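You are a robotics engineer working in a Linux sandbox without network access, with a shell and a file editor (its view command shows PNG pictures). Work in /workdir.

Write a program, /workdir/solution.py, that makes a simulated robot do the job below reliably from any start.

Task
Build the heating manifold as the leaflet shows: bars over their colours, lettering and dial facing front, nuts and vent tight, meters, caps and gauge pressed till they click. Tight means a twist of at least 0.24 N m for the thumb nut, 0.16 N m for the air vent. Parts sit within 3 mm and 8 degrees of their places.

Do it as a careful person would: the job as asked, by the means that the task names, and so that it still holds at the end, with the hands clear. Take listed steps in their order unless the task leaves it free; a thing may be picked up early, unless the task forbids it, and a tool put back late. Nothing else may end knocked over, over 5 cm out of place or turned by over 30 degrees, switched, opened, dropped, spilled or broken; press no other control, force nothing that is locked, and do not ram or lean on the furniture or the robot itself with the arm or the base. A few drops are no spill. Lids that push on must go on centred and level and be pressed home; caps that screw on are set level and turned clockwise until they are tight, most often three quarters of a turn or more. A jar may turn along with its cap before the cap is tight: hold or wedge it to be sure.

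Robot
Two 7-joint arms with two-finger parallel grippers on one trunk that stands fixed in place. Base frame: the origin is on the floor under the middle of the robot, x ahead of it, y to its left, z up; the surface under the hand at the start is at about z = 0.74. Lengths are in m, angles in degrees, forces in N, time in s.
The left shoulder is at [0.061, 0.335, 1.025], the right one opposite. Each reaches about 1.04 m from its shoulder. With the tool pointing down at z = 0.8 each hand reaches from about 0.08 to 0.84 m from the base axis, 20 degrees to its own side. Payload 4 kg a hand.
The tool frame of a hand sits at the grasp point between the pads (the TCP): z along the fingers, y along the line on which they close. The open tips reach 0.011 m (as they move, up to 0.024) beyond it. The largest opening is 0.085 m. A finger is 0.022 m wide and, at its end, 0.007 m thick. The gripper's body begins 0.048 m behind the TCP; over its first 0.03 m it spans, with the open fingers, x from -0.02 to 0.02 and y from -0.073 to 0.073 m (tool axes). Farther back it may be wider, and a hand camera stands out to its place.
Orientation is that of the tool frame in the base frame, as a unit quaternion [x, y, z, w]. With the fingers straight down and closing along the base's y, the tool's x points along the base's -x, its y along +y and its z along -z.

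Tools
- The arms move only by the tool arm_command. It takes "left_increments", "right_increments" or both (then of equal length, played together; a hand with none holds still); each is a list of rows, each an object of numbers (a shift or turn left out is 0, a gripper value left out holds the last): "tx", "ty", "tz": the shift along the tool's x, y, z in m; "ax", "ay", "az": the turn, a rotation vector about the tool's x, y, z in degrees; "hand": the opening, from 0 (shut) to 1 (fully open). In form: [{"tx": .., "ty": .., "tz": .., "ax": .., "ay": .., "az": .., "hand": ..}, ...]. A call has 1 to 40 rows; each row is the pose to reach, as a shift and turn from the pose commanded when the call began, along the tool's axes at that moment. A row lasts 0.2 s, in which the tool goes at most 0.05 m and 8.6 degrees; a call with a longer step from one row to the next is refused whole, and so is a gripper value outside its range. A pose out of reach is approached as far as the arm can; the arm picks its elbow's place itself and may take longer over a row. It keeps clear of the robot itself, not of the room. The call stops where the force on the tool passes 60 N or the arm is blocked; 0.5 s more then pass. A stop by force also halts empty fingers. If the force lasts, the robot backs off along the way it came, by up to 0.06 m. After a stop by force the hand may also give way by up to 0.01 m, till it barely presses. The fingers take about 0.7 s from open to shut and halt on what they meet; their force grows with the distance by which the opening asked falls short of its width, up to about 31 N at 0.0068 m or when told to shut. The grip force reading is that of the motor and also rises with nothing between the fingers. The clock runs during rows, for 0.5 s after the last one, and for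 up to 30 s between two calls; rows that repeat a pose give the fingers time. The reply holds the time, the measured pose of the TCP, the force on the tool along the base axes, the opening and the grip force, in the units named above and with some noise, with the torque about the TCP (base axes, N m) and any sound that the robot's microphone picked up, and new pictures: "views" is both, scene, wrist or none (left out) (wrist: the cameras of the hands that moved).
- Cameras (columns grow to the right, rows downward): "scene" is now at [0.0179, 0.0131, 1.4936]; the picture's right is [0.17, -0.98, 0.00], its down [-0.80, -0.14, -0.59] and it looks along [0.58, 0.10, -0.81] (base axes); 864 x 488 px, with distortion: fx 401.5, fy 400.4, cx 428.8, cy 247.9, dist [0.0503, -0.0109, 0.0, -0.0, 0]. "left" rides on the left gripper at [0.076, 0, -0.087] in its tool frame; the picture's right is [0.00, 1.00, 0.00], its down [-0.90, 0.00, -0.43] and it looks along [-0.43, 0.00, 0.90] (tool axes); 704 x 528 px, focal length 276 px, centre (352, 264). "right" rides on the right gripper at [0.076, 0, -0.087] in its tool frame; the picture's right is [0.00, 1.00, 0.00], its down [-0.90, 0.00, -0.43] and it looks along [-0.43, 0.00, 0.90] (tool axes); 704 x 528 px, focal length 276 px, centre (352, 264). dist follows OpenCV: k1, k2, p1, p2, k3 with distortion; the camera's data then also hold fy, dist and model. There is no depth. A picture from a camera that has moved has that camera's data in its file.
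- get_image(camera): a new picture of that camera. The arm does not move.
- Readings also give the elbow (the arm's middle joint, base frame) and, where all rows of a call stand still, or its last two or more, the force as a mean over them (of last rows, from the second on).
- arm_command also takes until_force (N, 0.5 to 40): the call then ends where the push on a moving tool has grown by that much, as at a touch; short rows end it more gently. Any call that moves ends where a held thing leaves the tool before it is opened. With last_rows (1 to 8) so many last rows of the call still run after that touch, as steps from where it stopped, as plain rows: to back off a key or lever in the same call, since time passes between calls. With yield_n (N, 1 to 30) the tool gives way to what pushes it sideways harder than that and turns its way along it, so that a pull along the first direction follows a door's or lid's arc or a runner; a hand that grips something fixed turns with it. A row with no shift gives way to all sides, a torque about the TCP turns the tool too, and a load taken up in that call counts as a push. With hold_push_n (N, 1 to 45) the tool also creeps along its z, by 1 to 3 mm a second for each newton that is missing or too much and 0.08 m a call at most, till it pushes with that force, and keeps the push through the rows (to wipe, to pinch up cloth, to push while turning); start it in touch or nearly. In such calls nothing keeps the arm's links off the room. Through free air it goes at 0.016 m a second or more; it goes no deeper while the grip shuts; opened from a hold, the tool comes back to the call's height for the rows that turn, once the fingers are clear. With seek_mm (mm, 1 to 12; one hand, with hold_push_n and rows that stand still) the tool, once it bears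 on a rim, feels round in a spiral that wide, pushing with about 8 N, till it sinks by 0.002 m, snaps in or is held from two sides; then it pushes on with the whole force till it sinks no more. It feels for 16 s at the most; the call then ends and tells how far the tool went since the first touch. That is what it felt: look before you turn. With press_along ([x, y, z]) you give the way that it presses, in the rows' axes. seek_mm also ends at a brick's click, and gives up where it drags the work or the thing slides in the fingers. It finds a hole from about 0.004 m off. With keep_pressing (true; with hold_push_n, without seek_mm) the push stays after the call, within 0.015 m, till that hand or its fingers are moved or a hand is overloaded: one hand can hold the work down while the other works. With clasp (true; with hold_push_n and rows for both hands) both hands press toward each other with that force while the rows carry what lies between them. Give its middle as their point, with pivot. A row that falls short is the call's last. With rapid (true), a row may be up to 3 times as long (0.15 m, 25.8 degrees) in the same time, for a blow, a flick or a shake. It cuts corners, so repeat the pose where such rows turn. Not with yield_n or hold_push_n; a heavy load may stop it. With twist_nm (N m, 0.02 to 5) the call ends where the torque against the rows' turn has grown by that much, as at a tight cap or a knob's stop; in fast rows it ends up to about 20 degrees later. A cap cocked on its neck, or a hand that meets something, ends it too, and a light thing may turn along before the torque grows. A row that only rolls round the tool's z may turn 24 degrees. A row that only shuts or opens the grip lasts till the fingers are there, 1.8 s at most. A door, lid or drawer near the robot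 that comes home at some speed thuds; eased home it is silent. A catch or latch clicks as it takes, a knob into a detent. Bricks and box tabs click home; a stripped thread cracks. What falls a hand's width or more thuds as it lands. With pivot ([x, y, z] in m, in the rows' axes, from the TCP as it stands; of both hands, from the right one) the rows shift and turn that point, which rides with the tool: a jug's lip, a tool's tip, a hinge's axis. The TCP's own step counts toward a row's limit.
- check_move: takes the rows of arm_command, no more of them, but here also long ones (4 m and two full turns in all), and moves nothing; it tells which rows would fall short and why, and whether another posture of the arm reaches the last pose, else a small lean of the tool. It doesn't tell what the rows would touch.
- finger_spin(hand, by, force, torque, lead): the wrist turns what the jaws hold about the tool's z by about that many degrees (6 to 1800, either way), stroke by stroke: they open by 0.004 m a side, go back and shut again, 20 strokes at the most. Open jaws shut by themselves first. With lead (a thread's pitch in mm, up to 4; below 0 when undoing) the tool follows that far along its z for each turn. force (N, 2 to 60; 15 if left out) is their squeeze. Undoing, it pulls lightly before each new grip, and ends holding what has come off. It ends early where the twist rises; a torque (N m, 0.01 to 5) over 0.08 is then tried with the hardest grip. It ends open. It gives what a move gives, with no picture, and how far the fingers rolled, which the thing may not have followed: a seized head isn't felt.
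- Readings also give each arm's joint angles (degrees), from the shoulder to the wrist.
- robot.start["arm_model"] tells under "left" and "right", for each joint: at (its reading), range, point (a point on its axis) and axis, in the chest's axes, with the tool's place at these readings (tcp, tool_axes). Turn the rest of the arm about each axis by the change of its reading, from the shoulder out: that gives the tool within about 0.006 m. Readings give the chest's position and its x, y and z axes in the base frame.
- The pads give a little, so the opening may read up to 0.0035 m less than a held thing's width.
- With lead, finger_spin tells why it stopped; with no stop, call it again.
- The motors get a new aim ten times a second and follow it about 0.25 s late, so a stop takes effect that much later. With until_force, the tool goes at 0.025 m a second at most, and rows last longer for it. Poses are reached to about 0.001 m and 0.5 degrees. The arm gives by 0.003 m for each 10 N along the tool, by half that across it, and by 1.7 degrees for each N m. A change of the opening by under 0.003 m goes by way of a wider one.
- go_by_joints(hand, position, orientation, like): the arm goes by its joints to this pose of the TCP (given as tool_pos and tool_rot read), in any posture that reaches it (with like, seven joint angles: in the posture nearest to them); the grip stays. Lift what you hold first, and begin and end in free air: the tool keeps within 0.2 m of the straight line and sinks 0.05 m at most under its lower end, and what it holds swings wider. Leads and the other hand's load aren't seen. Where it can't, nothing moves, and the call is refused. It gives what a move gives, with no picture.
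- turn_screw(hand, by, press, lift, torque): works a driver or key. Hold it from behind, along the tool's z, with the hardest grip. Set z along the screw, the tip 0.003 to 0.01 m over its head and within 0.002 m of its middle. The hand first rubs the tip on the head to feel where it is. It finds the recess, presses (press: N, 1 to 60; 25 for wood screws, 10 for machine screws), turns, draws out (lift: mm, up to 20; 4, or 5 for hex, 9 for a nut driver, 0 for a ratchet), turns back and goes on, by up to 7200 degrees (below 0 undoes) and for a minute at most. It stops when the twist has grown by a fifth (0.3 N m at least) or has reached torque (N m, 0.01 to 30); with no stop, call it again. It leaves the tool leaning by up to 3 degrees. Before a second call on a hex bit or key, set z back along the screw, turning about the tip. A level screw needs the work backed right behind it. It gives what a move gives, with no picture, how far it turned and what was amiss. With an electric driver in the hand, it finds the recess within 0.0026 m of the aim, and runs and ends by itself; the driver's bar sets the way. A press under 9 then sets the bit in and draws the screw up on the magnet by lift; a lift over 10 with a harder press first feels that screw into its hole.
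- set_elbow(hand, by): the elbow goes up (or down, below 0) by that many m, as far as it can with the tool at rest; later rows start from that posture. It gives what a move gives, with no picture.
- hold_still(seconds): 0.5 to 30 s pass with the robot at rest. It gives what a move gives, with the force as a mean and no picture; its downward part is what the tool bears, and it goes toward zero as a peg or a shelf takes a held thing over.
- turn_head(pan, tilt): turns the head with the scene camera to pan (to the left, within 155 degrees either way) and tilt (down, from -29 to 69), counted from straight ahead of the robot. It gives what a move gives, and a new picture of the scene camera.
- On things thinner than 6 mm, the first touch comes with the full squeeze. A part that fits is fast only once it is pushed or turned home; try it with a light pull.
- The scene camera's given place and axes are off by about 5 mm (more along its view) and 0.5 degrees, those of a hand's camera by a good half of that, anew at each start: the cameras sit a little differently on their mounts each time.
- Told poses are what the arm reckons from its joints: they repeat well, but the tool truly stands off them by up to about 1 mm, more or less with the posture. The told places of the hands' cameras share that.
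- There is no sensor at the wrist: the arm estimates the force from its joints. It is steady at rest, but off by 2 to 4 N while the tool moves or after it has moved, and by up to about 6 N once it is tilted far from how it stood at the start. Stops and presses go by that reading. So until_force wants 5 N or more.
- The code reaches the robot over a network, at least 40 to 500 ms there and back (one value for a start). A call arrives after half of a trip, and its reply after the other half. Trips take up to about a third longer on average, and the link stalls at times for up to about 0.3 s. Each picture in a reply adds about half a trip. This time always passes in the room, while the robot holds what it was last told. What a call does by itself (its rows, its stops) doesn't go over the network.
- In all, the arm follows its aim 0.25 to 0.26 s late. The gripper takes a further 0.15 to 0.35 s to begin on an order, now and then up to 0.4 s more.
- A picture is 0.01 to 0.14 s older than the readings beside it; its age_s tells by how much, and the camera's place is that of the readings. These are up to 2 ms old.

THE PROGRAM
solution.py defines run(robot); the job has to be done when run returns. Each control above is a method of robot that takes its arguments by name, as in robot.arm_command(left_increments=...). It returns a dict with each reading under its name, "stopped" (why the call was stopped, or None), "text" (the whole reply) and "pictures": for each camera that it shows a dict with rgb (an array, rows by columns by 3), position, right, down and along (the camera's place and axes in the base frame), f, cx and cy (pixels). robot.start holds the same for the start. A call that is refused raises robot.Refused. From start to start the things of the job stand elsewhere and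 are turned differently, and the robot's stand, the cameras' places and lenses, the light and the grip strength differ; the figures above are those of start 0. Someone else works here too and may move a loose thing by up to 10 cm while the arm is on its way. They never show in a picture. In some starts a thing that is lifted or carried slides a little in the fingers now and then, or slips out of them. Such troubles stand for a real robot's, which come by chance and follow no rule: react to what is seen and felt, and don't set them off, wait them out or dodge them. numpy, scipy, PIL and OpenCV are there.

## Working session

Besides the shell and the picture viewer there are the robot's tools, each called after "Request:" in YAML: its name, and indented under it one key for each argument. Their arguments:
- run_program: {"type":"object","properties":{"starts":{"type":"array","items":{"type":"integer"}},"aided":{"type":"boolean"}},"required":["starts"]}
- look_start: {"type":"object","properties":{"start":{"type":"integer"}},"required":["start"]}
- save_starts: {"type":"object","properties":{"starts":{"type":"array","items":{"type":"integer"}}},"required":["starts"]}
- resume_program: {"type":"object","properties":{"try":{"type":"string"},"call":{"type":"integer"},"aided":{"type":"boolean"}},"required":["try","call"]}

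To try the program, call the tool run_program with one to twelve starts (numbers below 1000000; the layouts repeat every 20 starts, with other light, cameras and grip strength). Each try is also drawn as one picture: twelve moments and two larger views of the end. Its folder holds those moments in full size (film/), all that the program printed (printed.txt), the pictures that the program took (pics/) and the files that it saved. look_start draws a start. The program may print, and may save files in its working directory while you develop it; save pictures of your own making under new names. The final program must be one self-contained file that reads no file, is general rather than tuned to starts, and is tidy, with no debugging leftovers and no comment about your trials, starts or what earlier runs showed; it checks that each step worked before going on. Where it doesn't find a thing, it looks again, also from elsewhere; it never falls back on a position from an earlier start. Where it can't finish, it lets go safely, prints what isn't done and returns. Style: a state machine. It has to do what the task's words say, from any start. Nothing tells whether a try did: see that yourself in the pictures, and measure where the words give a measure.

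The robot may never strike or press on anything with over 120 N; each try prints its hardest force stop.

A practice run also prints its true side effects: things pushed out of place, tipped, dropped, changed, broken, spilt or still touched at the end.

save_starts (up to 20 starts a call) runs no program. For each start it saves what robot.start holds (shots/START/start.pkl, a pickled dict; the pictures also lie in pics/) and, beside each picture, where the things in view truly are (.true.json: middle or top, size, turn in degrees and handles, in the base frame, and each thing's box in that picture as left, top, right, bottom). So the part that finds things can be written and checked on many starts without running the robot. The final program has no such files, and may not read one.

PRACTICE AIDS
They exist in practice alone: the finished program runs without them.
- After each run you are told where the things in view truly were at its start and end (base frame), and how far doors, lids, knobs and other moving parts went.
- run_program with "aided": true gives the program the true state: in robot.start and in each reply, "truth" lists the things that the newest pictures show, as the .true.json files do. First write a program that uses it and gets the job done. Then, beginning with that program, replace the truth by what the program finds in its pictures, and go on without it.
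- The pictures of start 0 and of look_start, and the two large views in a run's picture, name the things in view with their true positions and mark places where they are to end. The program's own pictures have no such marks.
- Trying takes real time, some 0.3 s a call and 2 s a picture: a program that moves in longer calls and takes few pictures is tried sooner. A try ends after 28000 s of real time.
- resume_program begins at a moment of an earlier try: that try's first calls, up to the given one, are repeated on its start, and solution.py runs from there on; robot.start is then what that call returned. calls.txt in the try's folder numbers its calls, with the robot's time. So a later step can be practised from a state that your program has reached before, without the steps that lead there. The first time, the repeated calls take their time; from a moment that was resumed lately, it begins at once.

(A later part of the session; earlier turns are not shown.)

```bash
cd /workdir; cat src/a_geom.py src/b_parts.py src/e_arm.py
```

```text
import copy
import itertools
from dataclasses import dataclass, replace
from functools import lru_cache

import cv2
import numpy as np
from scipy.spatial.transform import Rotation

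# ----------------------------------------------------------------------------
# Poses. Lengths are in mm and angles in degrees; a pose is a 4 x 4 matrix.
# ----------------------------------------------------------------------------

inv = np.linalg.inv
norm = np.linalg.norm


def pose(x=0.0, y=0.0, z=0.0, yaw=0.0, pitch=0.0, roll=0.0):
    a, b, c = np.radians([yaw, pitch, roll])
    ca, sa, cb, sb, cc, sc = np.cos(a), np.sin(a), np.cos(b), np.sin(b), np.cos(c), np.sin(c)
    return np.array([[ca * cb, ca * sb * sc - sa * cc, ca * sb * cc + sa * sc, x],
                     [sa * cb, sa * sb * sc + ca * cc, sa * sb * cc - ca * sc, y],
                     [-sb, cb * sc, cb * cc, z],
                     [0.0, 0.0, 0.0, 1.0]])


def frame(matrix, position):
    result = np.eye(4)
    result[:3, :3] = matrix
    result[:3, 3] = position
    return result


def carry(place, points):
    return np.asarray(points, float) @ place[:3, :3].T + place[:3, 3]


def raised(place, height):
    return pose(z=height) @ place


def tool_pose(x, y, z, yaw, lean=0.0, roll=0.0):
    """Fingers down; at yaw 0 the hand camera is on the robot's side, and a lean points the fingers away from it."""
    return pose(x, y, z, yaw, -lean, roll) @ pose(pitch=180)


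def wrap(angle):
    return (angle + 180.0) % 360.0 - 180.0


def heading(vector):
    return np.degrees(np.arctan2(vector[1], vector[0]))


def yaw_of(place):
    return heading(place[:2, 1]) - 90.0


def tilt_of(place):
    return np.degrees(np.arccos(np.clip(place[2, 2], -1.0, 1.0)))


def alike(a, b, distance, angle):
    step = inv(a) @ b
    return norm(step[:3, 3]) < distance and np.trace(step) > 2 + 2 * np.cos(np.radians(angle))


def apart(a, b):
    """Level distance between two poses."""
    return norm(a[:2, 3] - b[:2, 3])


# ----------------------------------------------------------------------------
# Shapes: unions of convex prisms, for edge matching, hiding and clearance.
# ----------------------------------------------------------------------------

def circle(radius, x=0.0, y=0.0, sides=24, first=0.0):
    angles = np.radians(first + np.arange(sides) * 360.0 / sides)
    return np.c_[x + radius * np.cos(angles), y + radius * np.sin(angles)]


def hexagon(across, x=0.0, y=0.0, first=0.0):
    return circle(across / np.sqrt(3.0), x, y, 6, first)


def rectangle(length, width, x=0.0, y=0.0):
    return np.array([[-1, -1], [1, -1], [1, 1], [-1, 1]]) * [length / 2, width / 2] + [x, y]


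ALONG_X = frame([[0, 0, 1], [1, 0, 0], [0, 1, 0]], 0)   # outline in (y, z), drawn along x
ALONG_Y = frame([[1, 0, 0], [0, 0, -1], [0, 1, 0]], 0)  # outline in (x, z), drawn along -y


class Prism:
    """An outline drawn from `low` to `high`, with further outlines `on` its top and `under` it."""

    def __init__(self, outline, low, high, on=(), under=(), place=np.eye(4), step=2.5):
        outline = cv2.convexHull(np.float32(outline))[:, 0].astype(float)
        count = len(outline)
        sides = np.roll(outline, -1, 0) - outline
        normals = np.c_[sides[:, 1], -sides[:, 0], np.zeros(count)] / norm(sides, axis=1)[:, None]
        offsets = np.r_[(normals[:, :2] * outline).sum(1), high, -low]
        self.normals = np.r_[normals, [[0, 0, 1], [0, 0, -1]]] @ place[:3, :3].T
        self.offsets = offsets + self.normals @ place[:3, 3]
        self.corners = carry(place, [(*p, z) for p in outline for z in (low, high)])
        top, bottom = count, count + 1
        lines = []
        for i, (a, b) in enumerate(zip(outline, np.roll(outline, -1, 0))):
            lines += [((*a, high), (*b, high), i, top, True), ((*a, low), (*b, low), i, bottom, True),
                      ((*a, low), (*a, high), i, (i - 1) % count, count <= 6)]
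        for marks, z, face in ((on, high, top), (under, low, bottom)):
            lines += [((*a, z), (*b, z), face, face, True) for mark in marks for a, b in zip(mark, np.roll(mark, -1, 0))]
        points, tangents, faces, creases = [], [], [], []
        for a, b, one, other, crease in lines:
            run = np.subtract(b, a)
            pieces = max(1, round(norm(run) / step))
            points.append(a + run * ((np.arange(pieces) + 0.5) / pieces)[:, None])
            tangents += [run / norm(run)] * pieces
            faces += [(one, other)] * pieces
            creases += [crease] * pieces
        self.points = carry(place, np.vstack(points))
        self.tangents = np.array(tangents) @ place[:3, :3].T
        self.faces, self.creases = np.array(faces), np.array(creases)

    def moved(self, place):
        other = copy.copy(self)
        other.normals = self.normals @ place[:3, :3].T
        other.offsets = self.offsets + other.normals @ place[:3, 3]
        other.corners, other.points = carry(place, self.corners), carry(place, self.points)
        other.tangents = self.tangents @ place[:3, :3].T
        return other


class Shape:
    """`drawn` prisms give edges to match; `plain` ones only hide things and take up room."""

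    def __init__(self, drawn, plain=()):
        self.drawn, self.plain = list(drawn), list(plain)
        self.prisms = prisms = self.drawn + self.plain
        self.normals = np.vstack([p.normals for p in prisms])
        self.offsets = np.concatenate([p.offsets for p in prisms])
        self.firsts = np.cumsum([0] + [len(p.offsets) for p in prisms[:-1]])
        self.corners = np.vstack([p.corners for p in prisms])
        self.skin = np.vstack([self.corners] + [p.points for p in prisms])
        self.radius = norm(self.corners, axis=1).max()

    def moved(self, place):
        return Shape([p.moved(place) for p in self.drawn], [p.moved(place) for p in self.plain])

    def __add__(self, other):
        return Shape(self.drawn + other.drawn, self.plain + other.plain)

    def edges(self, eye):
        """Points and directions of the edges that show from `eye`."""
        points, tangents = [], []
        for prism in self.drawn:
            front = (prism.normals @ eye > prism.offsets)[prism.faces]
            shown = (front[:, 0] ^ front[:, 1]) | (prism.creases & front.all(1))
            points.append(prism.points[shown])
            tangents.append(prism.tangents[shown])
        points, tangents = np.vstack(points), np.vstack(tangents)
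        free = ~self.hides(eye, points, -0.15)
        return points[free], tangents[free]

    def hides(self, eye, points, margin):
        """Which of the points the shape, grown by `margin`, hides from `eye`."""
        slope = (points - eye) @ self.normals.T
        slope[slope == 0] = 1e-9
        share = (self.offsets + margin - self.normals @ eye) / slope
        enter = np.maximum.reduceat(np.where(slope < 0, share, 0.0), self.firsts, 1)
        leave = np.minimum.reduceat(np.where(slope > 0, share, 1.0), self.firsts, 1)
        return (np.maximum(enter, 0.0) < np.minimum(leave, 1.0)).any(1)

    def gap(self, points):
        """A lower bound of each point's distance from the shape; below 0 inside."""
        return np.maximum.reduceat(points @ self.normals.T - self.offsets, self.firsts, 1).min(1)


# ----------------------------------------------------------------------------
# The gripper and its grips
# ----------------------------------------------------------------------------

FULL_OPENING = 85
INSET = 4.0              # a part is pinched this far from the finger tips
ALL_ROUND, ACROSS = range(0, 360, 15), (0, 180)
LEANS = (0, 10, -10, 20, -20, 30, -30)


def gripper_tip(width):
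    """How far the finger tips reach beyond the TCP at this opening."""
    return np.sqrt(57.15 ** 2 - (width / 2 - 5.4) ** 2) - 32.9


@lru_cache(maxsize=None)
def gripper_shape(width, whole=True):
    """The fingers and the palm; the whole of it includes the wrist and the camera."""
    tip, y = gripper_tip(width), width / 2
    prisms = [Prism(rectangle(40, 80), -100, -47, step=12)]
    if whole:
        prisms += [Prism(circle(42, sides=8), -360, -97, step=30), Prism(rectangle(36, 32, 82), -120, -81, step=12),
                   Prism(rectangle(70, 110, 45), -220, -128, step=30)]
    for side in (1, -1):
        for half, outline in ((11, [(y, tip), (y + 7, tip), (y + 7, tip - 38), (y, tip - 38)]),
                              (8, [(y + 7, tip - 6), (y + 13, tip - 6), (y + 13, tip - 42), (y + 7, tip - 42)]),
                              (14, [(y, tip - 37), (y + 14, tip - 38), (y + 31, tip - 45), (69, tip - 100), (y, -70)]),
                              (19.5, [(y + 1, tip - 44), (y + 12, tip - 44), (22, -85), (6, -85)])):
            prisms.append(Prism(np.array(outline) * [side, 1], -half, half, place=ALONG_X, step=8))
    return Shape([], prisms)


@dataclass(eq=False)
class Grip:
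    place: np.ndarray       # the tool in the part's frame
    width: float            # of the part between the fingers
    opening: int            # of the fingers on their way in and out
    cost: float

    def pinch(self):
        """The middle between the pads' ends, in the tool's frame."""
        return pose(z=gripper_tip(self.width) - INSET)


def grips(width, tip, yaws=ALL_ROUND, leans=LEANS, offsets=(0,), best_lean=0, slack=13):
    """Grips at offsets along a part's x, with the finger tips `tip` above its underside."""
    result = []
    for x, yaw, lean in itertools.product(offsets, yaws, leans):
        slant = np.radians(abs(lean))
        pinch = tool_pose(x, 0, tip + 11 * np.sin(slant) + INSET * np.cos(slant), yaw, lean)
        result.append(Grip(pinch @ pose(z=INSET - gripper_tip(width)), width, round(width + slack),
                           0.06 * (abs(lean) - best_lean) ** 2 + abs(x)))
    return result


# ----------------------------------------------------------------------------
# The kit and its surroundings. A thing's origin is the middle of its underside.
# ----------------------------------------------------------------------------

BENCH_Z = 740.0
ROW_Y = 45.0             # the bars lie this far before and behind the bracket's middle
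STUD_X = 125.0
PORT_X = (-78.0, -28.0, 22.0, 76.0)
CRADLE_Z = 42.0          # the bars' underside above the bench
STAND_Z = 28.0           # the same on their stand
RACK_Z = 5.0             # floor of the rack's holes
RACK_HOLES = [(x, y) for y in (32, -32) for x in (-90, -30, 30, 90)]


@dataclass(eq=False)
class Kind:
    """A sort of thing, in one of the ways in which it can rest."""
    name: str
    shape: Shape
    paint: list                     # colours, each with points that show it
    repeat: int = 0                 # it looks the same after this turn; 0 for a round thing
    grips: list = ()
    signs: list = ()                # what tells its sides apart: a colour, points, and the way that they face
    part: "Kind" = None             # the same thing upright
    righting: "Way" = None          # how to turn it toward that
    twin: tuple = None              # the kind and the pose that give the same outline the other way round

    def __post_init__(self):
        self.part = self.part or self


@dataclass(eq=False)
class Way:
    """Held by one of `grips` and let go at `release` from a spot, a part comes to rest there as `result`."""
    grips: list
    release: np.ndarray
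    result: Kind


def dots(xs, ys, zs):
    return np.array(list(itertools.product(xs, ys, zs)), float)


def hoops(radius, *heights):
    return np.array([(x, y, z) for z in heights for x, y in circle(radius, sides=8)])


def bracket_kind():
    stripes = [rectangle(220.3, 40.3, 0, side * ROW_Y) for side in (1, -1)]
    prisms = [Prism(rectangle(298.5, 162.8), 2.5, 12, stripes, step=4)]
    for x in (STUD_X, -STUD_X):
        prisms += [Prism(circle(3.8, x, sides=12), 67.5, 97.7), Prism(hexagon(13.8, x, first=30), 12, 67.5)]
        for y in (ROW_Y, -ROW_Y):
            outlines = [rectangle(45.8, 28, y, 26)]
            post = np.array([(16.5, 12), (22.9, 12), (22.9, 60), (19.9, 60), (16.5, 50)])
            outlines += [post * [side, 1] + [y, 0] for side in (1, -1)]
            prisms += [Prism(outline, x - 8.9, x + 8.9, place=ALONG_X, step=4) for outline in outlines]
    along = np.linspace(-106, 106, 8)
    around = np.r_[dots(along, (-88, 88), [6]), dots((-157, 157), (-75, 75), (0, 6))]
    paint = [("blue", dots(along, (29, 61), [12])), ("red", dots(along, (-29, -61), [12])),
             ("grey", np.r_[dots(along, (-20, 20), [12]), dots((-144, -115, 115, 144), (-76, -45, 45, 76), [12])]),
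             ("bench", around)]
    return Kind("bracket", Shape(prisms), paint, 360)


def bar_kind(colour):
    prisms = [Prism(rectangle(272, 31.2), 0, 30.8, step=5)]
    for x, (outer, inner) in zip(PORT_X, [(12.9, 9.25)] * 3 + [(11.25, 6.8)]):
        prisms.append(Prism(circle(outer, x), 30.8, 43.3, [circle(inner, x)]))
    for side in (1, -1):
        prisms.append(Prism(circle(20, 0, 15.8, 16), *sorted((side * 136, side * 145.4)), place=ALONG_X, step=6))
    shape = Shape(prisms, [Prism(rectangle(312, 26), 3, 28, step=8), Prism(rectangle(116, 16, -28), -20, 0, step=8)])
    paint = [(colour, dots((-130, -115, -100, -53, -3, 49, 100, 115, 130), (-11, 11), (6, 26))),
             ("brass", dots((-148, -141, 141, 148), (-9, 9), [20]))]
    return Kind(colour + " bar", shape, paint, 360, grips(32, 8, ACROSS))


def leaflet_kind():
    """The leaflet, from the middle of its foot, with the boxes and the walls that it stands among."""
    board = Prism([(0, 0), (150, 260), (150, 0)], -212, 212, place=ALONG_Y, step=12)
    room = [Prism(rectangle(200, 1400, 180), 0, 62, step=200), Prism(rectangle(100, 1400, 210), 0, 900, step=200),
            Prism(rectangle(1400, 100, -400, 675), 0, 900, step=200)]
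    across = np.linspace(-205, 205, 20)
    beside = np.r_[dots([-7], across, [0]), dots((0, 10, 20, 30), (-222, 222), [0])]
    return Kind("leaflet", Shape([board], room), [("grey", dots([3], across, [5])), ("bench", beside)])


def rack_kind():
    shape = Shape([Prism(rectangle(240, 110), 0, 17, [circle(9.5, *hole) for hole in RACK_HOLES[4:7]], step=4)])
    top = dots((-113, -60, 0, 60, 113), (-48, -10, 10, 48), [17])
    around = np.r_[dots((-130, 130), (-40, 0, 40), [8]), dots((-100, -50, 0, 50), (-65, 70), [8])]
    return Kind("rack", shape, [("wood", top), ("bench", around)], 180)


def strap_kind():
    shape = Shape([Prism(rectangle(135, 20), 5.7, 15.7, [circle(4.8, sides=12)], [circle(4.8, sides=12)])],
                  [Prism(rectangle(5.5, 20, x), 0, 5.7) for x in (-64.75, 64.75)])
    paint = [("grey", dots((-66, -63, -45, -20, 20, 45, 63, 66), (-7, 7), (8, 14))),
             ("bench", np.r_[dots((-78, -74, 74, 78), (-4, 4), [10]), dots((-50, 50), (-22, 22), [10])])]
    return Kind("strap", shape, paint, 180, grips(20, 3, ACROSS, offsets=(0, 25, -25, 45, -45)))


BRACKET, LEAFLET, RACK, STRAP = bracket_kind(), leaflet_kind(), rack_kind(), strap_kind()
RED_BAR, BLUE_BAR = bar_kind("red"), bar_kind("blue")
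LEAFLET_STEPS = Shape([], [Prism(rectangle(10, 424, x - 5), 0, x * 260 / 150, step=200) for x in range(10, 151, 10)]
                      + LEAFLET.shape.plain[:1])
STAND = Kind("stand", Shape([], [Prism(rectangle(250, 70), 0, STAND_Z, step=8)]), [])
NUT = Kind("thumb nut", Shape([Prism(circle(15.5), 0, 17.7, [circle(4.26, sides=12)], [circle(4.26, sides=12)])]),
           [("grey", hoops(12, 3, 15))], 0, grips(31, 4))
INSERT = Kind("insert", Shape([Prism(circle(8.55, sides=16), 0, 12.7), Prism(hexagon(20), 12.7, 24, step=1.5)],
                              [Prism(circle(1.7, sides=6), 24, 30)]),
              [("brass", hoops(6.5, 4, 14, 22))], 60, grips(20, 14.5, range(30, 390, 60)))
CAP = Kind("cap", Shape([Prism(circle(16.8), 0, 36.5, under=[circle(13.1)])]),
           [("blue", hoops(13, 5, 20, 34))], 0, grips(33.6, 16),
           [("dark", hoops(8, 0), (0, 0, -1)), ("lit", hoops(8, 37), (0, 0, 1))])
COLLAR = Kind("collar", Shape([Prism(circle(16.8), 0, 24, [circle(13.1)], [circle(13.1)])]),
              [("red", hoops(15, 6, 14, 22))], 0, grips(33.6, 8))
METER = Kind("meter", Shape([Prism(circle(8.55, sides=16), 0, 12), Prism(hexagon(22), 12, 22, step=1.5),
                             Prism(circle(8, sides=16), 22, 60)]),
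             [("glass", hoops(5, 36, 46, 56)), ("brass", hoops(9, 17))], 60, grips(16, 23.5))
VENT = Kind("air vent", Shape([Prism(circle(6.3, sides=12), 0, 12), Prism(circle(14), 21, 55),
                               Prism(circle(3.6, sides=12), 55, 63.5)], [Prism(circle(10, sides=12), 12, 21)]),
            [("brass", hoops(11, 25, 38, 51))], 0, grips(31, 31))
GAUGE = Kind("gauge", Shape([Prism(circle(6.3, sides=12), 0, 12), Prism(circle(21.5, 0, 48), -11, 11, place=ALONG_Y)],
                            [Prism(circle(9, sides=12), 12, 28)]),
             [("grey", dots((-13, 0, 13), (-7, 7), (36, 48, 60)))], 360, grips(22, 38, ACROSS))
SCATTERED = (STRAP, NUT, INSERT, CAP, COLLAR)
RACKED = [(kind, pose(*hole, RACK_Z, 30 * (kind is METER)))
          for kind, hole in zip((METER, METER, METER, GAUGE, VENT), RACK_HOLES[:4] + RACK_HOLES[7:])]


def fallen(kind, name, rest, repeat, plain_grips, righting):
    """The kind as it is when its upright frame lies at `rest`."""
    paint = [(colour, carry(rest, points)) for colour, points in kind.paint]
    signs = [(colour, carry(rest, points), rest[:3, :3] @ normal) for colour, points, normal in kind.signs]
    return Kind(f"{kind.name} {name}", kind.shape.moved(rest), paint, repeat, plain_grips, signs, kind, righting)


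def quarter_turn(width, tip):
    """Grips that lean toward -x, so that a part can be turned with that side up."""
    return grips(width, tip, [0], (45, 30, 20), best_lean=45) + grips(width, tip, [180], (-45, -60), best_lean=45)


def lying(kind, width, axis, waist, pitch=-90):
    """A part on its side, its top toward -x; `axis` is the height of the point `waist` above its foot."""
    rest = pose(z=axis, pitch=pitch) @ pose(z=-waist)
    tip, length = max(2.0, axis - 12), kind.shape.corners[:, 2].max()
    plain_grips = grips(width, tip, ACROSS) + grips(length, tip, (90, 270), offsets=[waist - length / 2], best_lean=-10)
    return fallen(kind, "on its side", rest, 360, plain_grips, Way(quarter_turn(width, tip), inv(rest), kind))


LYING_CAP = lying(CAP, 33.6, 16.8, 20)
UPTURNED_CAP = fallen(CAP, "upside down", pose(z=37, pitch=180), 0, grips(33.6, 12),
                      Way(quarter_turn(33.6, 8), pose(-17, 0, 16.8, pitch=90), LYING_CAP))
CAP.twin, UPTURNED_CAP.twin, LYING_CAP.twin = (UPTURNED_CAP, pose()), (CAP, pose()), (LYING_CAP, pose(3.5, yaw=180))
FALLEN = [
    LYING_CAP, lying(COLLAR, 33.6, 16.8, 14), lying(NUT, 31, 15.5, 13), lying(INSERT, 21.5, 10, 18),
    lying(METER, 16, 9.7, 38, -94), lying(VENT, 31, 15, 38),
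    fallen(STRAP, "on its side", pose(0, -10.7, 10, roll=-90), 360, grips(10, 6, ACROSS, offsets=(0, 30, -30)),
           Way(grips(10, 12, ACROSS, [0], (0, 30, -30), slack=7), pose(0, 10, 0, roll=54) @ pose(0, 10.7), STRAP)),
]


# ----------------------------------------------------------------------------
# The arms
# ----------------------------------------------------------------------------

MOUNT = pose(76.3, 0, -86.5, pitch=-25.5) @ pose(yaw=90)   # the hand camera in the tool frame, as told
FARTHEST, NEAREST = 722.0, 270.0                           # of the wrist from the shoulder


class Setback(Exception):
    """A step did not go as planned."""


def course(stops, speed):
    """Rows of x, y, z, yaw, lean and roll from the first stop through the others, easing in and out of each leg."""
    rows = [stops[0]]
    for stop in stops[1:]:
        here = rows[-1]
        count = max(norm((stop - here)[:3]) / speed, norm((stop - here)[3:]) / 7.0)
        if count > 0.02:
            paces = np.ones(int(np.ceil(count + 0.8)))
            paces[[0, -1]] = 0.6
            rows += [here + share * (stop - here) for share in np.cumsum(paces) / paces.sum()]
    return np.array(rows)


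def thinned(poses):
    """The way from the first pose on, with further poses wherever a step is too long for one row."""
    result = []
    for last, tool in zip(poses, poses[1:]):
        turn, shift = Rotation.from_matrix(last[:3, :3].T @ tool[:3, :3]).as_rotvec(), (tool - last)[:3, 3]
        count = int(max(np.degrees(norm(turn)) / 8.0, norm(shift) / 47.0)) + 1
        result += [frame(last[:3, :3] @ Rotation.from_rotvec(turn * share).as_matrix(), last[:3, 3] + shift * share)
                   for share in np.arange(1, count + 1) / count]
    return result or poses


def expect_free(reply):
    if reply["stopped"]:
        raise Setback(reply["stopped"])


class Arm:
    def __init__(self, robot, side):
        self.robot, self.side = robot, side
        self.sign = 1 if side == "left" else -1
        model = robot.start["arm_model"][side]
        chest = frame(np.array(robot.start["chest axes"]).T, 1000 * np.array(robot.start["chest position"]))
        self.shoulder, elbow, wrist, tcp = carry(chest, 1000 * np.array([*model["point"][1::2], model["tcp"]]))
        self.upper, self.fore, self.hand = norm(elbow - self.shoulder), norm(wrist - elbow), norm(tcp - wrist)
        self.mount, self.bench_tint = MOUNT, None
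        self.datum = np.zeros(3)    # the told position less the one that agrees with BENCH_Z
        self.calibrated = self.parked = self.clicked = False
        self.read(robot.start)

    def read(self, reply):
        self.reply = reply
        rotation = Rotation.from_quat(reply[self.side + "_tool_rot"])
        self.tool = frame(rotation.as_matrix(), 1000 * np.array(reply[self.side + "_tool_pos"]) - self.datum)
        self.width = 1000 * reply[self.side + "_gripper_width"]
        self.joints = reply[self.side + "_joint angles"]
        self.clicked |= "snap" in str(reply.get("heard"))
        return reply

    def call(self, control, **arguments):
        self.parked = False
        try:
            return self.read(getattr(self.robot, control)(**arguments))
        except self.robot.Refused as refusal:
            raise Setback(f"{control} was refused: {refusal}")

    def view(self):
        """The hand camera's picture of the last reply."""
        picture = self.reply["pictures"][self.side]
        tool = frame((camera_place(picture) @ inv(MOUNT))[:3, :3], self.tool[:3, 3])
        view = View(picture, tool @ self.mount, [(gripper_shape(round(self.width), False), tool)], self.bench_tint)
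        self.bench_tint = view.bench_tint
        return view

    # -- reach

    def wrist(self, tool):
        return tool[:3, 3] - self.hand * tool[:3, 2] - self.shoulder

    def winding(self, tool):
        """The hand's yaw from the arm's plane, 0 to 360; the last joint's stop lies at 0."""
        return (yaw_of(tool) - heading(self.wrist(tool))) % 360

    def wrist_angles(self, tool):
        """The last three joint angles at a pose, with the elbow on top."""
        wrist, upper, fore = self.wrist(tool), self.upper, self.fore
        reach = np.clip(norm(wrist), NEAREST / 2, FARTHEST)
        bend = np.degrees(np.arccos((reach ** 2 - upper ** 2 - fore ** 2) / (2 * upper * fore)))
        lift = np.degrees(np.arccos(wrist[2] / norm(wrist))
                          - np.arccos((reach ** 2 + upper ** 2 - fore ** 2) / (2 * reach * upper)))
        hand = pose(yaw=heading(wrist), pitch=lift + bend).T @ tool
        return heading(hand[:2, 2]), tilt_of(hand), heading([hand[2, 0], -hand[2, 1]])

    def within_reach(self, tool, about=None):
        """The pose tilted about a point (the TCP) just enough to be reached, and that tilt."""
        about = tool[:3, 3] if about is None else about
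        outward = pose(*about, heading(about - self.shoulder))
        tilted, tilt = tool, 0.0
        while norm(self.wrist(tilted)) > FARTHEST and tilt < 50:
            tilt += 0.25
            tilted = outward @ pose(pitch=-tilt) @ inv(outward) @ tool
        return tilted, tilt

    def coordinates(self, tool=None):
        """x, y, z, yaw, lean and roll of a pose or of the hand, with the yaw counted so as not to cross the stop."""
        winding = 180 - self.sign * self.joints[6] if tool is None else self.winding(tool)
        tool = self.tool if tool is None else tool
        yaw, pitch, roll = Rotation.from_matrix((tool @ pose(pitch=180))[:3, :3]).as_euler("ZYX", degrees=True)
        near = heading(self.wrist(tool)) + winding
        return np.array([*tool[:3, 3], near + wrap(yaw - near), -pitch, roll])

    # -- motion

    def follow(self, poses, opening=None, **options):
        """Go through the poses, one row each."""
        while poses:
            rows = []
            for tool in poses[:40]:
                step = inv(self.tool) @ tool
                turn = Rotation.from_matrix(step[:3, :3]).as_rotvec(degrees=True)
                if norm(turn) > 160:
                    break
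                rows.append(dict(zip(("tx", "ty", "tz", "ax", "ay", "az"), map(float, [*step[:3, 3] / 1000, *turn]))))
                if opening is not None:
                    rows[-1]["hand"] = float(min(opening / FULL_OPENING, 1))
            poses = poses[len(rows):]
            extras = {key: value for key, value in options.items() if key != "views" or not poses}
            if self.call("arm_command", **{self.side + "_increments": rows}, **extras)["stopped"]:
                break
        return self.reply

    def travel(self, target, clearance, cruise, depth, **options):
        """Go to the target, or above it, keeping the TCP over the height that `clearance` asks of each pose.

        The hand turns and crosses nearly upright, no lower than `cruise` and no deeper in than x = `depth`.
        """
        def needed(stop):
            return clearance(self.within_reach(tool_pose(*stop[:2], max(stop[2], BENCH_Z + 150), *stop[3:]))[0])

        self.raise_elbow()
        here, there = self.coordinates(), self.coordinates(target)
        there[2] = max(there[2], needed(there))
        corners = [np.r_[min(depth, stop[0]), stop[1:4], np.clip(stop[4:], -15, 15)] for stop in (here, there)]
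        if norm((there - here)[:2]) < 50 and abs(wrap(there[3] - here[3])) < 20:
            corners, cruise, there[3] = [], 0.0, here[3] + wrap(there[3] - here[3])
        way = course([here, *corners, there], 38)
        between = [0.0, *map(needed, (way[1:] + way[:-1]) / 2), 0.0]
        lows = np.max([list(map(needed, way)), between[1:], between[:-1]], 0)
        lows[1:-1] = np.maximum(lows[1:-1], cruise)
        rows = np.arange(len(way))
        way[:, 2] = np.maximum(way[:, 2], (lows - 24 * np.maximum(abs(rows[:, None] - rows) - 0.5, 0)).max(1))
        stops = [*course([here, way[0]], 38)[1:], *way[1:], *course([way[-1], there], 38)[1:]]
        poses = thinned([self.tool] + [self.within_reach(tool_pose(*stop))[0] for stop in stops])
        expect_free(self.follow(poses, **options))
        if not alike(self.tool, poses[-1], 9, 3):
            raise Setback(f"the {self.side} arm fell short of its goal")

    def line(self, target, speed, about=None, **options):
        """Straight to the target, tilted about a point if it is out of reach."""
        here, there = self.coordinates(), self.coordinates(self.within_reach(target, about)[0])
        there[3] = here[3] + wrap(there[3] - here[3])
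        poses = [tool_pose(*stop) for stop in course([here, there], speed)]
        return self.follow(poses[1:] or poses, **options)

    def grip(self, opening, **options):
        return self.follow([self.tool], opening, **options)

    def raise_elbow(self):
        """Keep the elbow above the line from shoulder to wrist, away from walls."""
        if abs(self.joints[2]) > 25:
            self.call("set_elbow", hand=self.side, by=0.3)
```

```bash
cd /workdir; cat src/f_plan.py; cat src/d_bench.py
```

```text
# ----------------------------------------------------------------------------
# The leaflet's steps, and choosing an arm and a grip for each move
# ----------------------------------------------------------------------------

@dataclass(eq=False)
class Job:
    name: str
    kind: Kind
    base: "Job"             # whose part carries this one; None for the bracket
    seat: np.ndarray        # in the frame of that part
    entry: float            # it may first touch this far above its seat
    clicks: bool = False
    twist: float = 0.0      # N m that it has to resist once it is screwed tight
    thread: float = 0.0     # it rests this far above its seat before it is screwed down
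    thing: Thing = None     # the part, once it is set on
    turning: bool = False   # it has been turned onto its thread
    fast: bool = False      # it has clicked, is tight or needs neither
    sure: bool = False      # it has been seen or felt there since
    done: bool = False


def leaflet_jobs():
    red = Job("red bar", RED_BAR, None, pose(0, -ROW_Y, CRADLE_Z), 22)
    blue = Job("blue bar", BLUE_BAR, None, pose(0, ROW_Y, CRADLE_Z), 22)
    studs, ports = list(enumerate((-STUD_X, STUD_X), 1)), list(enumerate(PORT_X[:3], 1))
    return [red, blue,
            *(Job(f"strap {n}", STRAP, None, pose(x, 0, 66, 90), 27) for n, x in studs),
            *(Job(f"thumb nut {n}", NUT, None, pose(x, 0, 81.7), 17, twist=0.24, thread=7.5) for n, x in studs),
            *(Job(f"insert {n}", INSERT, blue, pose(x, 0, 31, 30), 13) for n, x in ports),
            *(Job(f"cap {n}", CAP, blue, pose(x, 0, 30), 32, clicks=True) for n, x in ports),
            Job("air vent", VENT, blue, pose(PORT_X[3], 0, 32), 13, twist=0.16, thread=4.9),
            *(Job(f"meter {n}", METER, red, pose(x, 0, 32, 30), 13, clicks=True) for n, x in ports),
            *(Job(f"collar {n}", COLLAR, red, pose(x, 0, 30), 62) for n, x in ports),
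            Job("gauge", GAUGE, red, pose(PORT_X[3], 0, 32), 13, clicks=True)]


@dataclass(eq=False)
class Plan:
    arm: Arm
    thing: Thing
    grip: Grip
    goal: np.ndarray        # the thing's pose as it is let go
    result: Thing = None    # what then stands on the bench or in stock; None on the manifold
    swing: int = 0          # how far the hand can turn it to either side


def same_poses(kind, place):
    """The poses at which a kind is as it is at this one."""
    return [place @ pose(yaw=yaw) for yaw in range(0, 360, kind.repeat or 15)]


def squeezed(held, grip):
    """The pose in the tool's frame that a part takes as the fingers centre and square it."""
    pinch = (grip.place @ grip.pinch())[:3, 3]
    turn = Rotation.align_vectors([[0, 1, 0]], [held[:3, :3] @ grip.place[:3, 1]])[0].as_matrix() @ held[:3, :3]
    return frame(turn, carry(held, pinch) * [1, 0, 1] - turn @ pinch)


def reach_in(kind, grip):
    """How far the hand has to back out of a grip to be clear of the part."""
    points = carry(inv(grip.place), kind.shape.skin)
    return gripper_tip(grip.width) - points[abs(points[:, 0]) < 20, 2].min() + 5


def posture_cost(arm, tool, rise, most_tilt):
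    """How awkward a pose is for an arm that must also reach `rise` higher; infinite if it cannot."""
    wrist = arm.wrist(tool)
    across = max(0.0, -arm.sign * tool[1, 3], -arm.sign * (wrist + arm.shoulder)[1])
    if across > 270 or not NEAREST < norm(wrist) < FARTHEST + 40 or not 35 <= arm.winding(tool) <= 325:
        return np.inf
    twist, nod, spin = arm.wrist_angles(tool)
    tilt = arm.within_reach(raised(tool, rise))[1] / most_tilt
    if tilt > 1 or abs(twist) > 100 or not 20 <= nod <= 112 or abs(spin) > 145:
        return np.inf
    return 20 * tilt + 80 * tilt ** 2 + (spin / 60) ** 2 + (twist / 40) ** 2 + (across / 100) ** 2


class Planner:
    """Weighs the ways to take one thing and to set it down. Tool poses that have failed count against a way."""

    def __init__(self, bench, arms, thing, failed):
        self.bench, self.arms, self.thing, self.failed = bench, arms, thing, failed
        self.known = {}

    def crowding(self, grip, tool):
        hand = gripper_shape(grip.opening)
        if carry(tool, hand.corners)[:, 2].min() < BENCH_Z + 1:
            return np.inf
        gaps = self.bench.gaps(hand, tool, self.thing)
        return np.inf if gaps.min() < 1 else 0.5 * (np.maximum(9 - gaps, 0) ** 2).sum()

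    def cost(self, arm, grip, place, rise, most_tilt):
        tool = place @ grip.place
        key = (arm, grip.opening, rise, most_tilt, np.int32(np.rint(tool * 50)).tobytes())
            cost = posture_cost(arm, tool, rise, most_tilt)
            if cost < np.inf:
                cost += self.crowding(grip, tool) + 60 * sum(
                    other is arm and alike(tool, where, 25, 25) for other, where in self.failed)
            self.known[key] = cost

    def best(self, grips, goals, rise):
        """The best plan among the grips and the goals, each a pose and what results there; or None."""
        least, best = np.inf, None
        for grip, arm in itertools.product(sorted(grips, key=lambda grip: grip.cost), self.arms):
            if grip.cost >= least:
                break
            first = grip.cost + self.cost(arm, grip, self.thing.place, 15, 8)
            for goal, result in goals:
                if first < least and (total := first + self.cost(arm, grip, goal, rise, 3.5)) < least:
                    least, best = total, Plan(arm, self.thing, grip, goal, result)
        return best

    def to_seat(self, seat, rise):
        kind = self.thing.kind
        return self.best(kind.grips, [(goal, None) for goal in same_poses(kind, seat)], rise)

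    def to_bench(self, way):
        """A move to a free spot from which the next one can be made."""
        results = [Thing(way.result, pose(*spot, yaw)) for spot in self.bench.free_spots(self.thing)
                   for yaw in range(0, 360, 30)]
        if way.result.righting:
            results = [result for result in results if any(
                self.cost(arm, grip, result.place, 15, 8) < 40 for grip in way.result.righting.grips for arm in self.arms)]
        return self.best(way.grips, [(result.place @ way.release, result) for result in results], 15)

    def next_move(self, seat, rise):
        """Straight to the seat if that can be done, else turned upright or brought to a better spot."""
        kind = self.thing.kind
        plan = self.to_bench(kind.righting) if kind.righting else self.to_seat(seat, rise)
        if not plan and kind not in (RED_BAR, BLUE_BAR):
            plan = self.to_bench(Way(kind.grips, pose(), kind))
        return plan

    def in_place(self):
        """A grip on the thing where it sits."""
        return self.best(self.thing.kind.grips, [(self.thing.place, None)], 0)

    def to_turn(self):
        """The grip on a round thing that allows the longest strokes about its axis."""
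        plans, spot = [], self.thing.place[:3, 3]
        for arm, grip in itertools.product(self.arms, self.thing.kind.grips):
            if abs(wrap(yaw_of(grip.place) - 180)) < 1:
                grip, place = replace(grip, opening=round(grip.width + 9)), pose(*spot, heading(spot - arm.shoulder))
                costs = np.cumsum([sum(self.cost(arm, grip, place @ pose(yaw=side * yaw), 0, 2.5) for side in (1, -1))
                                   for yaw in range(0, 76, 15)])
                steps = np.isfinite(costs).sum() - 1
                if steps >= 2:
                    plans.append((grip.cost + costs[steps] / steps / 4 - 10 * steps, Plan(arm, self.thing, grip, place, swing=15 * steps)))
        return min(plans, key=lambda entry: entry[0], default=(0, None))[1]


# ----------------------------------------------------------------------------
# What stands on the bench
# ----------------------------------------------------------------------------

CELL = 5                 # of the height map
NOWHERE = pose(2000)     # stands for the pose of what has not been seen yet


@dataclass(eq=False)
class Thing:
    kind: Kind
    place: np.ndarray
    holder: "Thing" = None          # the bracket, rack or stand with which it goes

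    def root(self):
        return self.holder or self

    def footprint(self):
        return cv2.convexHull(np.float32(carry(self.place, self.kind.shape.corners)[:, :2]))

    def overlaps(self, other):
        return cv2.intersectConvexConvex(self.footprint(), other.footprint())[0] > 100

    def right_way_round(self, view, known):
        """This thing or its twin, as the picture tells, or else as it was known to be."""
        if not self.kind.twin:
            return self
        twin = Thing(self.kind.twin[0], self.place @ self.kind.twin[1])
        return max((self, twin), key=lambda thing: sense(view, thing.kind, thing.place) + 0.4 * any(
            old.kind is thing.kind and alike(old.place, thing.place, 15, 90 if old.kind.repeat else 180) for old in known))

    def blends(self, other, view):
        """Whether the two cover much the same part of a picture."""
        hulls = [cv2.convexHull(np.float32(view.project(carry(thing.place, thing.kind.shape.corners))))
                 for thing in (self, other)]
        return cv2.intersectConvexConvex(*hulls)[0] > 0.5 * min(map(cv2.contourArea, hulls))


def turns(kind, step, z=0.0):
    return [pose(z=z, yaw=yaw) for yaw in np.arange(0, kind.repeat or 1, step)]


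def cells(points):
    """Column and row of each point in the height map."""
    return np.int32(np.clip(np.rint(points[:, :2] / CELL) + [0, 200], 0, [239, 399]))


class Bench:
    def __init__(self):
        self.leaflet, self.bracket, self.rack = NOWHERE, Thing(BRACKET, NOWHERE), Thing(RACK, NOWHERE)
        bars = [Thing(kind, raised(NOWHERE, STAND_Z), Thing(STAND, NOWHERE)) for kind in (RED_BAR, BLUE_BAR)]
        self.things = [self.bracket, self.rack, *bars, *(bar.holder for bar in bars),
                       *(Thing(kind, NOWHERE @ slot, self.rack) for kind, slot in RACKED)]
        self.missing = [self.rack, *(bar.holder for bar in bars)]   # holders that have to be found
        self.astray = set()                                         # parts that may have fallen over

    def located(self):
        return [thing for thing in self.things if thing.root() not in self.missing]

    def shapes(self, *without):
        return [(thing.kind.shape, thing.place) for thing in self.located() if thing not in without]

    def loose(self):
        return [thing for thing in self.things if thing.kind.grips and not thing.holder]

    def shift(self, thing, place):
        """Note a thing's new pose; all that goes with it follows. Returns the change."""
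        change = place @ inv(thing.place)
        for other in self.things:
            if other.root() is thing.root():
                other.place = change @ other.place
        return change

    # -- room

    def floor(self, step):
        """Spots of the bench that the leaflet, the boxes and the walls leave free."""
        spots = dots(range(-660, 76, step), range(-620, 612, step), [0])
        return carry(self.leaflet, spots[(spots[:, 0] < -8) | (abs(spots[:, 1]) > 218)])

    def relief(self, *without):
        """A map of how high things reach."""
        heights = np.full((400, 240), BENCH_Z, np.float32)
        solids = [carry(place, prism.corners) for shape, place in self.shapes(*without) + [(LEAFLET_STEPS, self.leaflet)]
                  for prism in shape.prisms]
        for corners in sorted(solids, key=lambda corners: corners[:, 2].max()):
            cv2.fillConvexPoly(heights, cv2.convexHull(cells(corners)), float(corners[:, 2].max()))
        return heights

    def free_spots(self, thing):
        """A few places with room around them, as near to both arms as may be."""
        room = CELL * cv2.distanceTransform(np.uint8(self.relief(thing) <= BENCH_Z), cv2.DIST_L2, 5)
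        spots = dots(range(350, 700, 10), range(-350, 351, 10), [BENCH_Z])
        room = room[tuple(cells(spots).T[::-1])] - norm(thing.kind.shape.corners[:, :2], axis=1).max()
        cost = norm(abs(spots[:, :2]) + [-60, 335], axis=1) + 5 * np.maximum(70 - room, 0)
        chosen = []
        for spot in spots[room > 20][np.argsort(cost[room > 20])]:
            if len(chosen) < 3 and all(norm(spot - other) > 110 for other in chosen):
                chosen.append(spot)
        return chosen

    def gaps(self, shape, place, *without):
        """How far the hand's shape at this pose stays from each thing near it."""
        gaps = [LEAFLET.shape.gap(carry(inv(self.leaflet) @ place, shape.skin)).min()]
        extent = norm(shape.corners @ place[:2, :3].T, axis=1).max()
        for other, where in self.shapes(*without):
            if apart(place, where) < other.radius + extent:
                relative = inv(where) @ place
                gaps.append(min(other.gap(carry(relative, shape.skin)).min(),
                                shape.gap(carry(inv(relative), other.skin)).min()))
        return np.array(gaps)

    # -- finding things

    def clear(self, view, *without):
        """The pixels that no known thing but these covers."""
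        return view.clear(self.shapes(*without) + [(Shape(LEAFLET.shape.drawn), self.leaflet)])

    def find_missing(self, views):
        """Look for the missing holders, each as a whole with what it holds."""
        for root in list(self.missing):
            group = [(thing.kind, inv(root.place) @ thing.place) for thing in self.things if thing.root() is root]
            shape = sum((kind.shape.moved(place) for kind, place in group[1:]), group[0][0].shape.moved(group[0][1]))
            paint = [(colour, carry(place, points)) for kind, place in group if kind.shape.radius > 100
                     for colour, points in kind.paint]
            whole = Kind("whole", shape, paint, 360 if root is self.bracket else 180)
            sights = [(view, self.clear(view, *self.loose())) for view in views]
            fits = [best_fit([min(views, key=lambda view: apart(view.place, place))], shape,
                             [place, place @ pose(yaw=180)], (6, 6, 0, 3), 12, self.shapes(*self.loose()))
                    for place in [root.place, *candidates(sights, whole, turns(whole, 5), self.floor(7), 0.55)[:3]]]
            place, quality = max(fits, key=lambda result: result[1])
            if quality > 0.55:
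                self.shift(root, place)
                self.missing.remove(root)

    def match(self, view, thing, spread, heights=(0,)):
        """Where a picture shows a part in a holder near its known pose, or that much higher; None if it doesn't."""
        kind, (colour, points) = thing.kind, thing.kind.paint[0]
        best, least = None, 0.3
        for height, yaw in itertools.product(heights, (0, 20, -20) if kind.repeat == 60 else (0,)):
            place, quality = fit([view], kind.shape, thing.place @ pose(z=height, yaw=yaw),
                                 (*spread, 6 * bool(kind.repeat)), 4, self.shapes(thing))
            score = quality * colour_share([(view, view.clear())], colour, carry(place, points)) - 0.08 * bool(height)
            if score > least:
                best, least = place, score
        return best

    def check_rack(self, view, kinds):
        """Look whether parts of these kinds stand in their holes."""
        for kind, slot in RACKED:
            thing = Thing(kind, self.rack.place @ slot, self.rack)
            vacant = all(apart(thing.place, other.place) > 15 for other in self.things)
            if kind in kinds and vacant and self.match(view, thing, (2, 2, 0)) is not None:
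                self.things.append(thing)

    def guesses(self, view, clear):
        """Kinds and poses that the colours of a picture suggest. Fallen parts are only told from nearby."""
        spots = self.floor(3)
        busy = cv2.dilate(np.uint8(clear & ~view.colours["bench"]), np.ones((5, 5)))
        spots = spots[view.read(busy, view.project(spots + [0, 0, 12])) > 0]
        distances = norm(spots - view.place[:3, 3], axis=1)
        for kind in (*SCATTERED, *(kind for kind in (METER, VENT, GAUGE, *FALLEN) if kind.part in self.astray)):
            near = distances < (520 if kind in SCATTERED else min(420, 1.7 * (view.place[2, 3] - BENCH_Z)))
            rests = turns(kind, 4 if kind.part is STRAP else 12 if kind.repeat > 60 else 60)
            for place in candidates([(view, clear)], kind, rests, spots[near], 0.55):
                for yaw in range(0, kind.repeat or 1, 20 if kind.shape.radius < 35 else 180):
                    yield kind, place @ pose(yaw=yaw)

    def notice(self, view):
        """Bring the loose parts up to date with a picture; returns those that it shows."""
        known, clear = self.shapes(*self.loose()), self.clear(view, *self.loose())
        for thing in self.loose():
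            if colour_share([(view, clear)], "bench", carry(thing.place, thing.kind.paint[0][1])) > 0.7:
                self.things.remove(thing)
        loose, found = self.loose(), []
        for kind, place in [(old.kind, old.place) for old in loose] + [*self.guesses(view, clear)]:
            whole = view.sees(carry(inv(view.place) @ place, kind.shape.skin[::3]))[1].mean() > 0.8
            if whole and stands_out(view, clear, kind, place) > 0.5:
                place, quality = fit([view], kind.shape, place, (3, 3, 0, 10 * bool(kind.repeat)), 4, known)
                distinct = stands_out(view, clear, kind, place)
                if quality > 0.5 and distinct > 0.7 and quality + distinct > 1.4:
                    thing = Thing(kind, place).right_way_round(view, loose)
                    familiar = any(old.kind is thing.kind and apart(old.place, place) < 5 for old in loose)
                    found.append((quality + distinct + 0.1 * sense(view, thing.kind, thing.place) + 0.05 * familiar, thing))
        fresh = []
        for _, thing in sorted(found, key=lambda entry: -entry[0]):
            rivals = fresh + [old for old in loose if thing.kind.righting and old.kind.part is not thing.kind.part]
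            if not any(thing.overlaps(other) or thing.blends(other, view) for other in rivals):
                fresh.append(thing)
        self.things = [old for old in self.things if old not in loose or not any(map(old.overlaps, fresh))] + fresh
        return fresh
```

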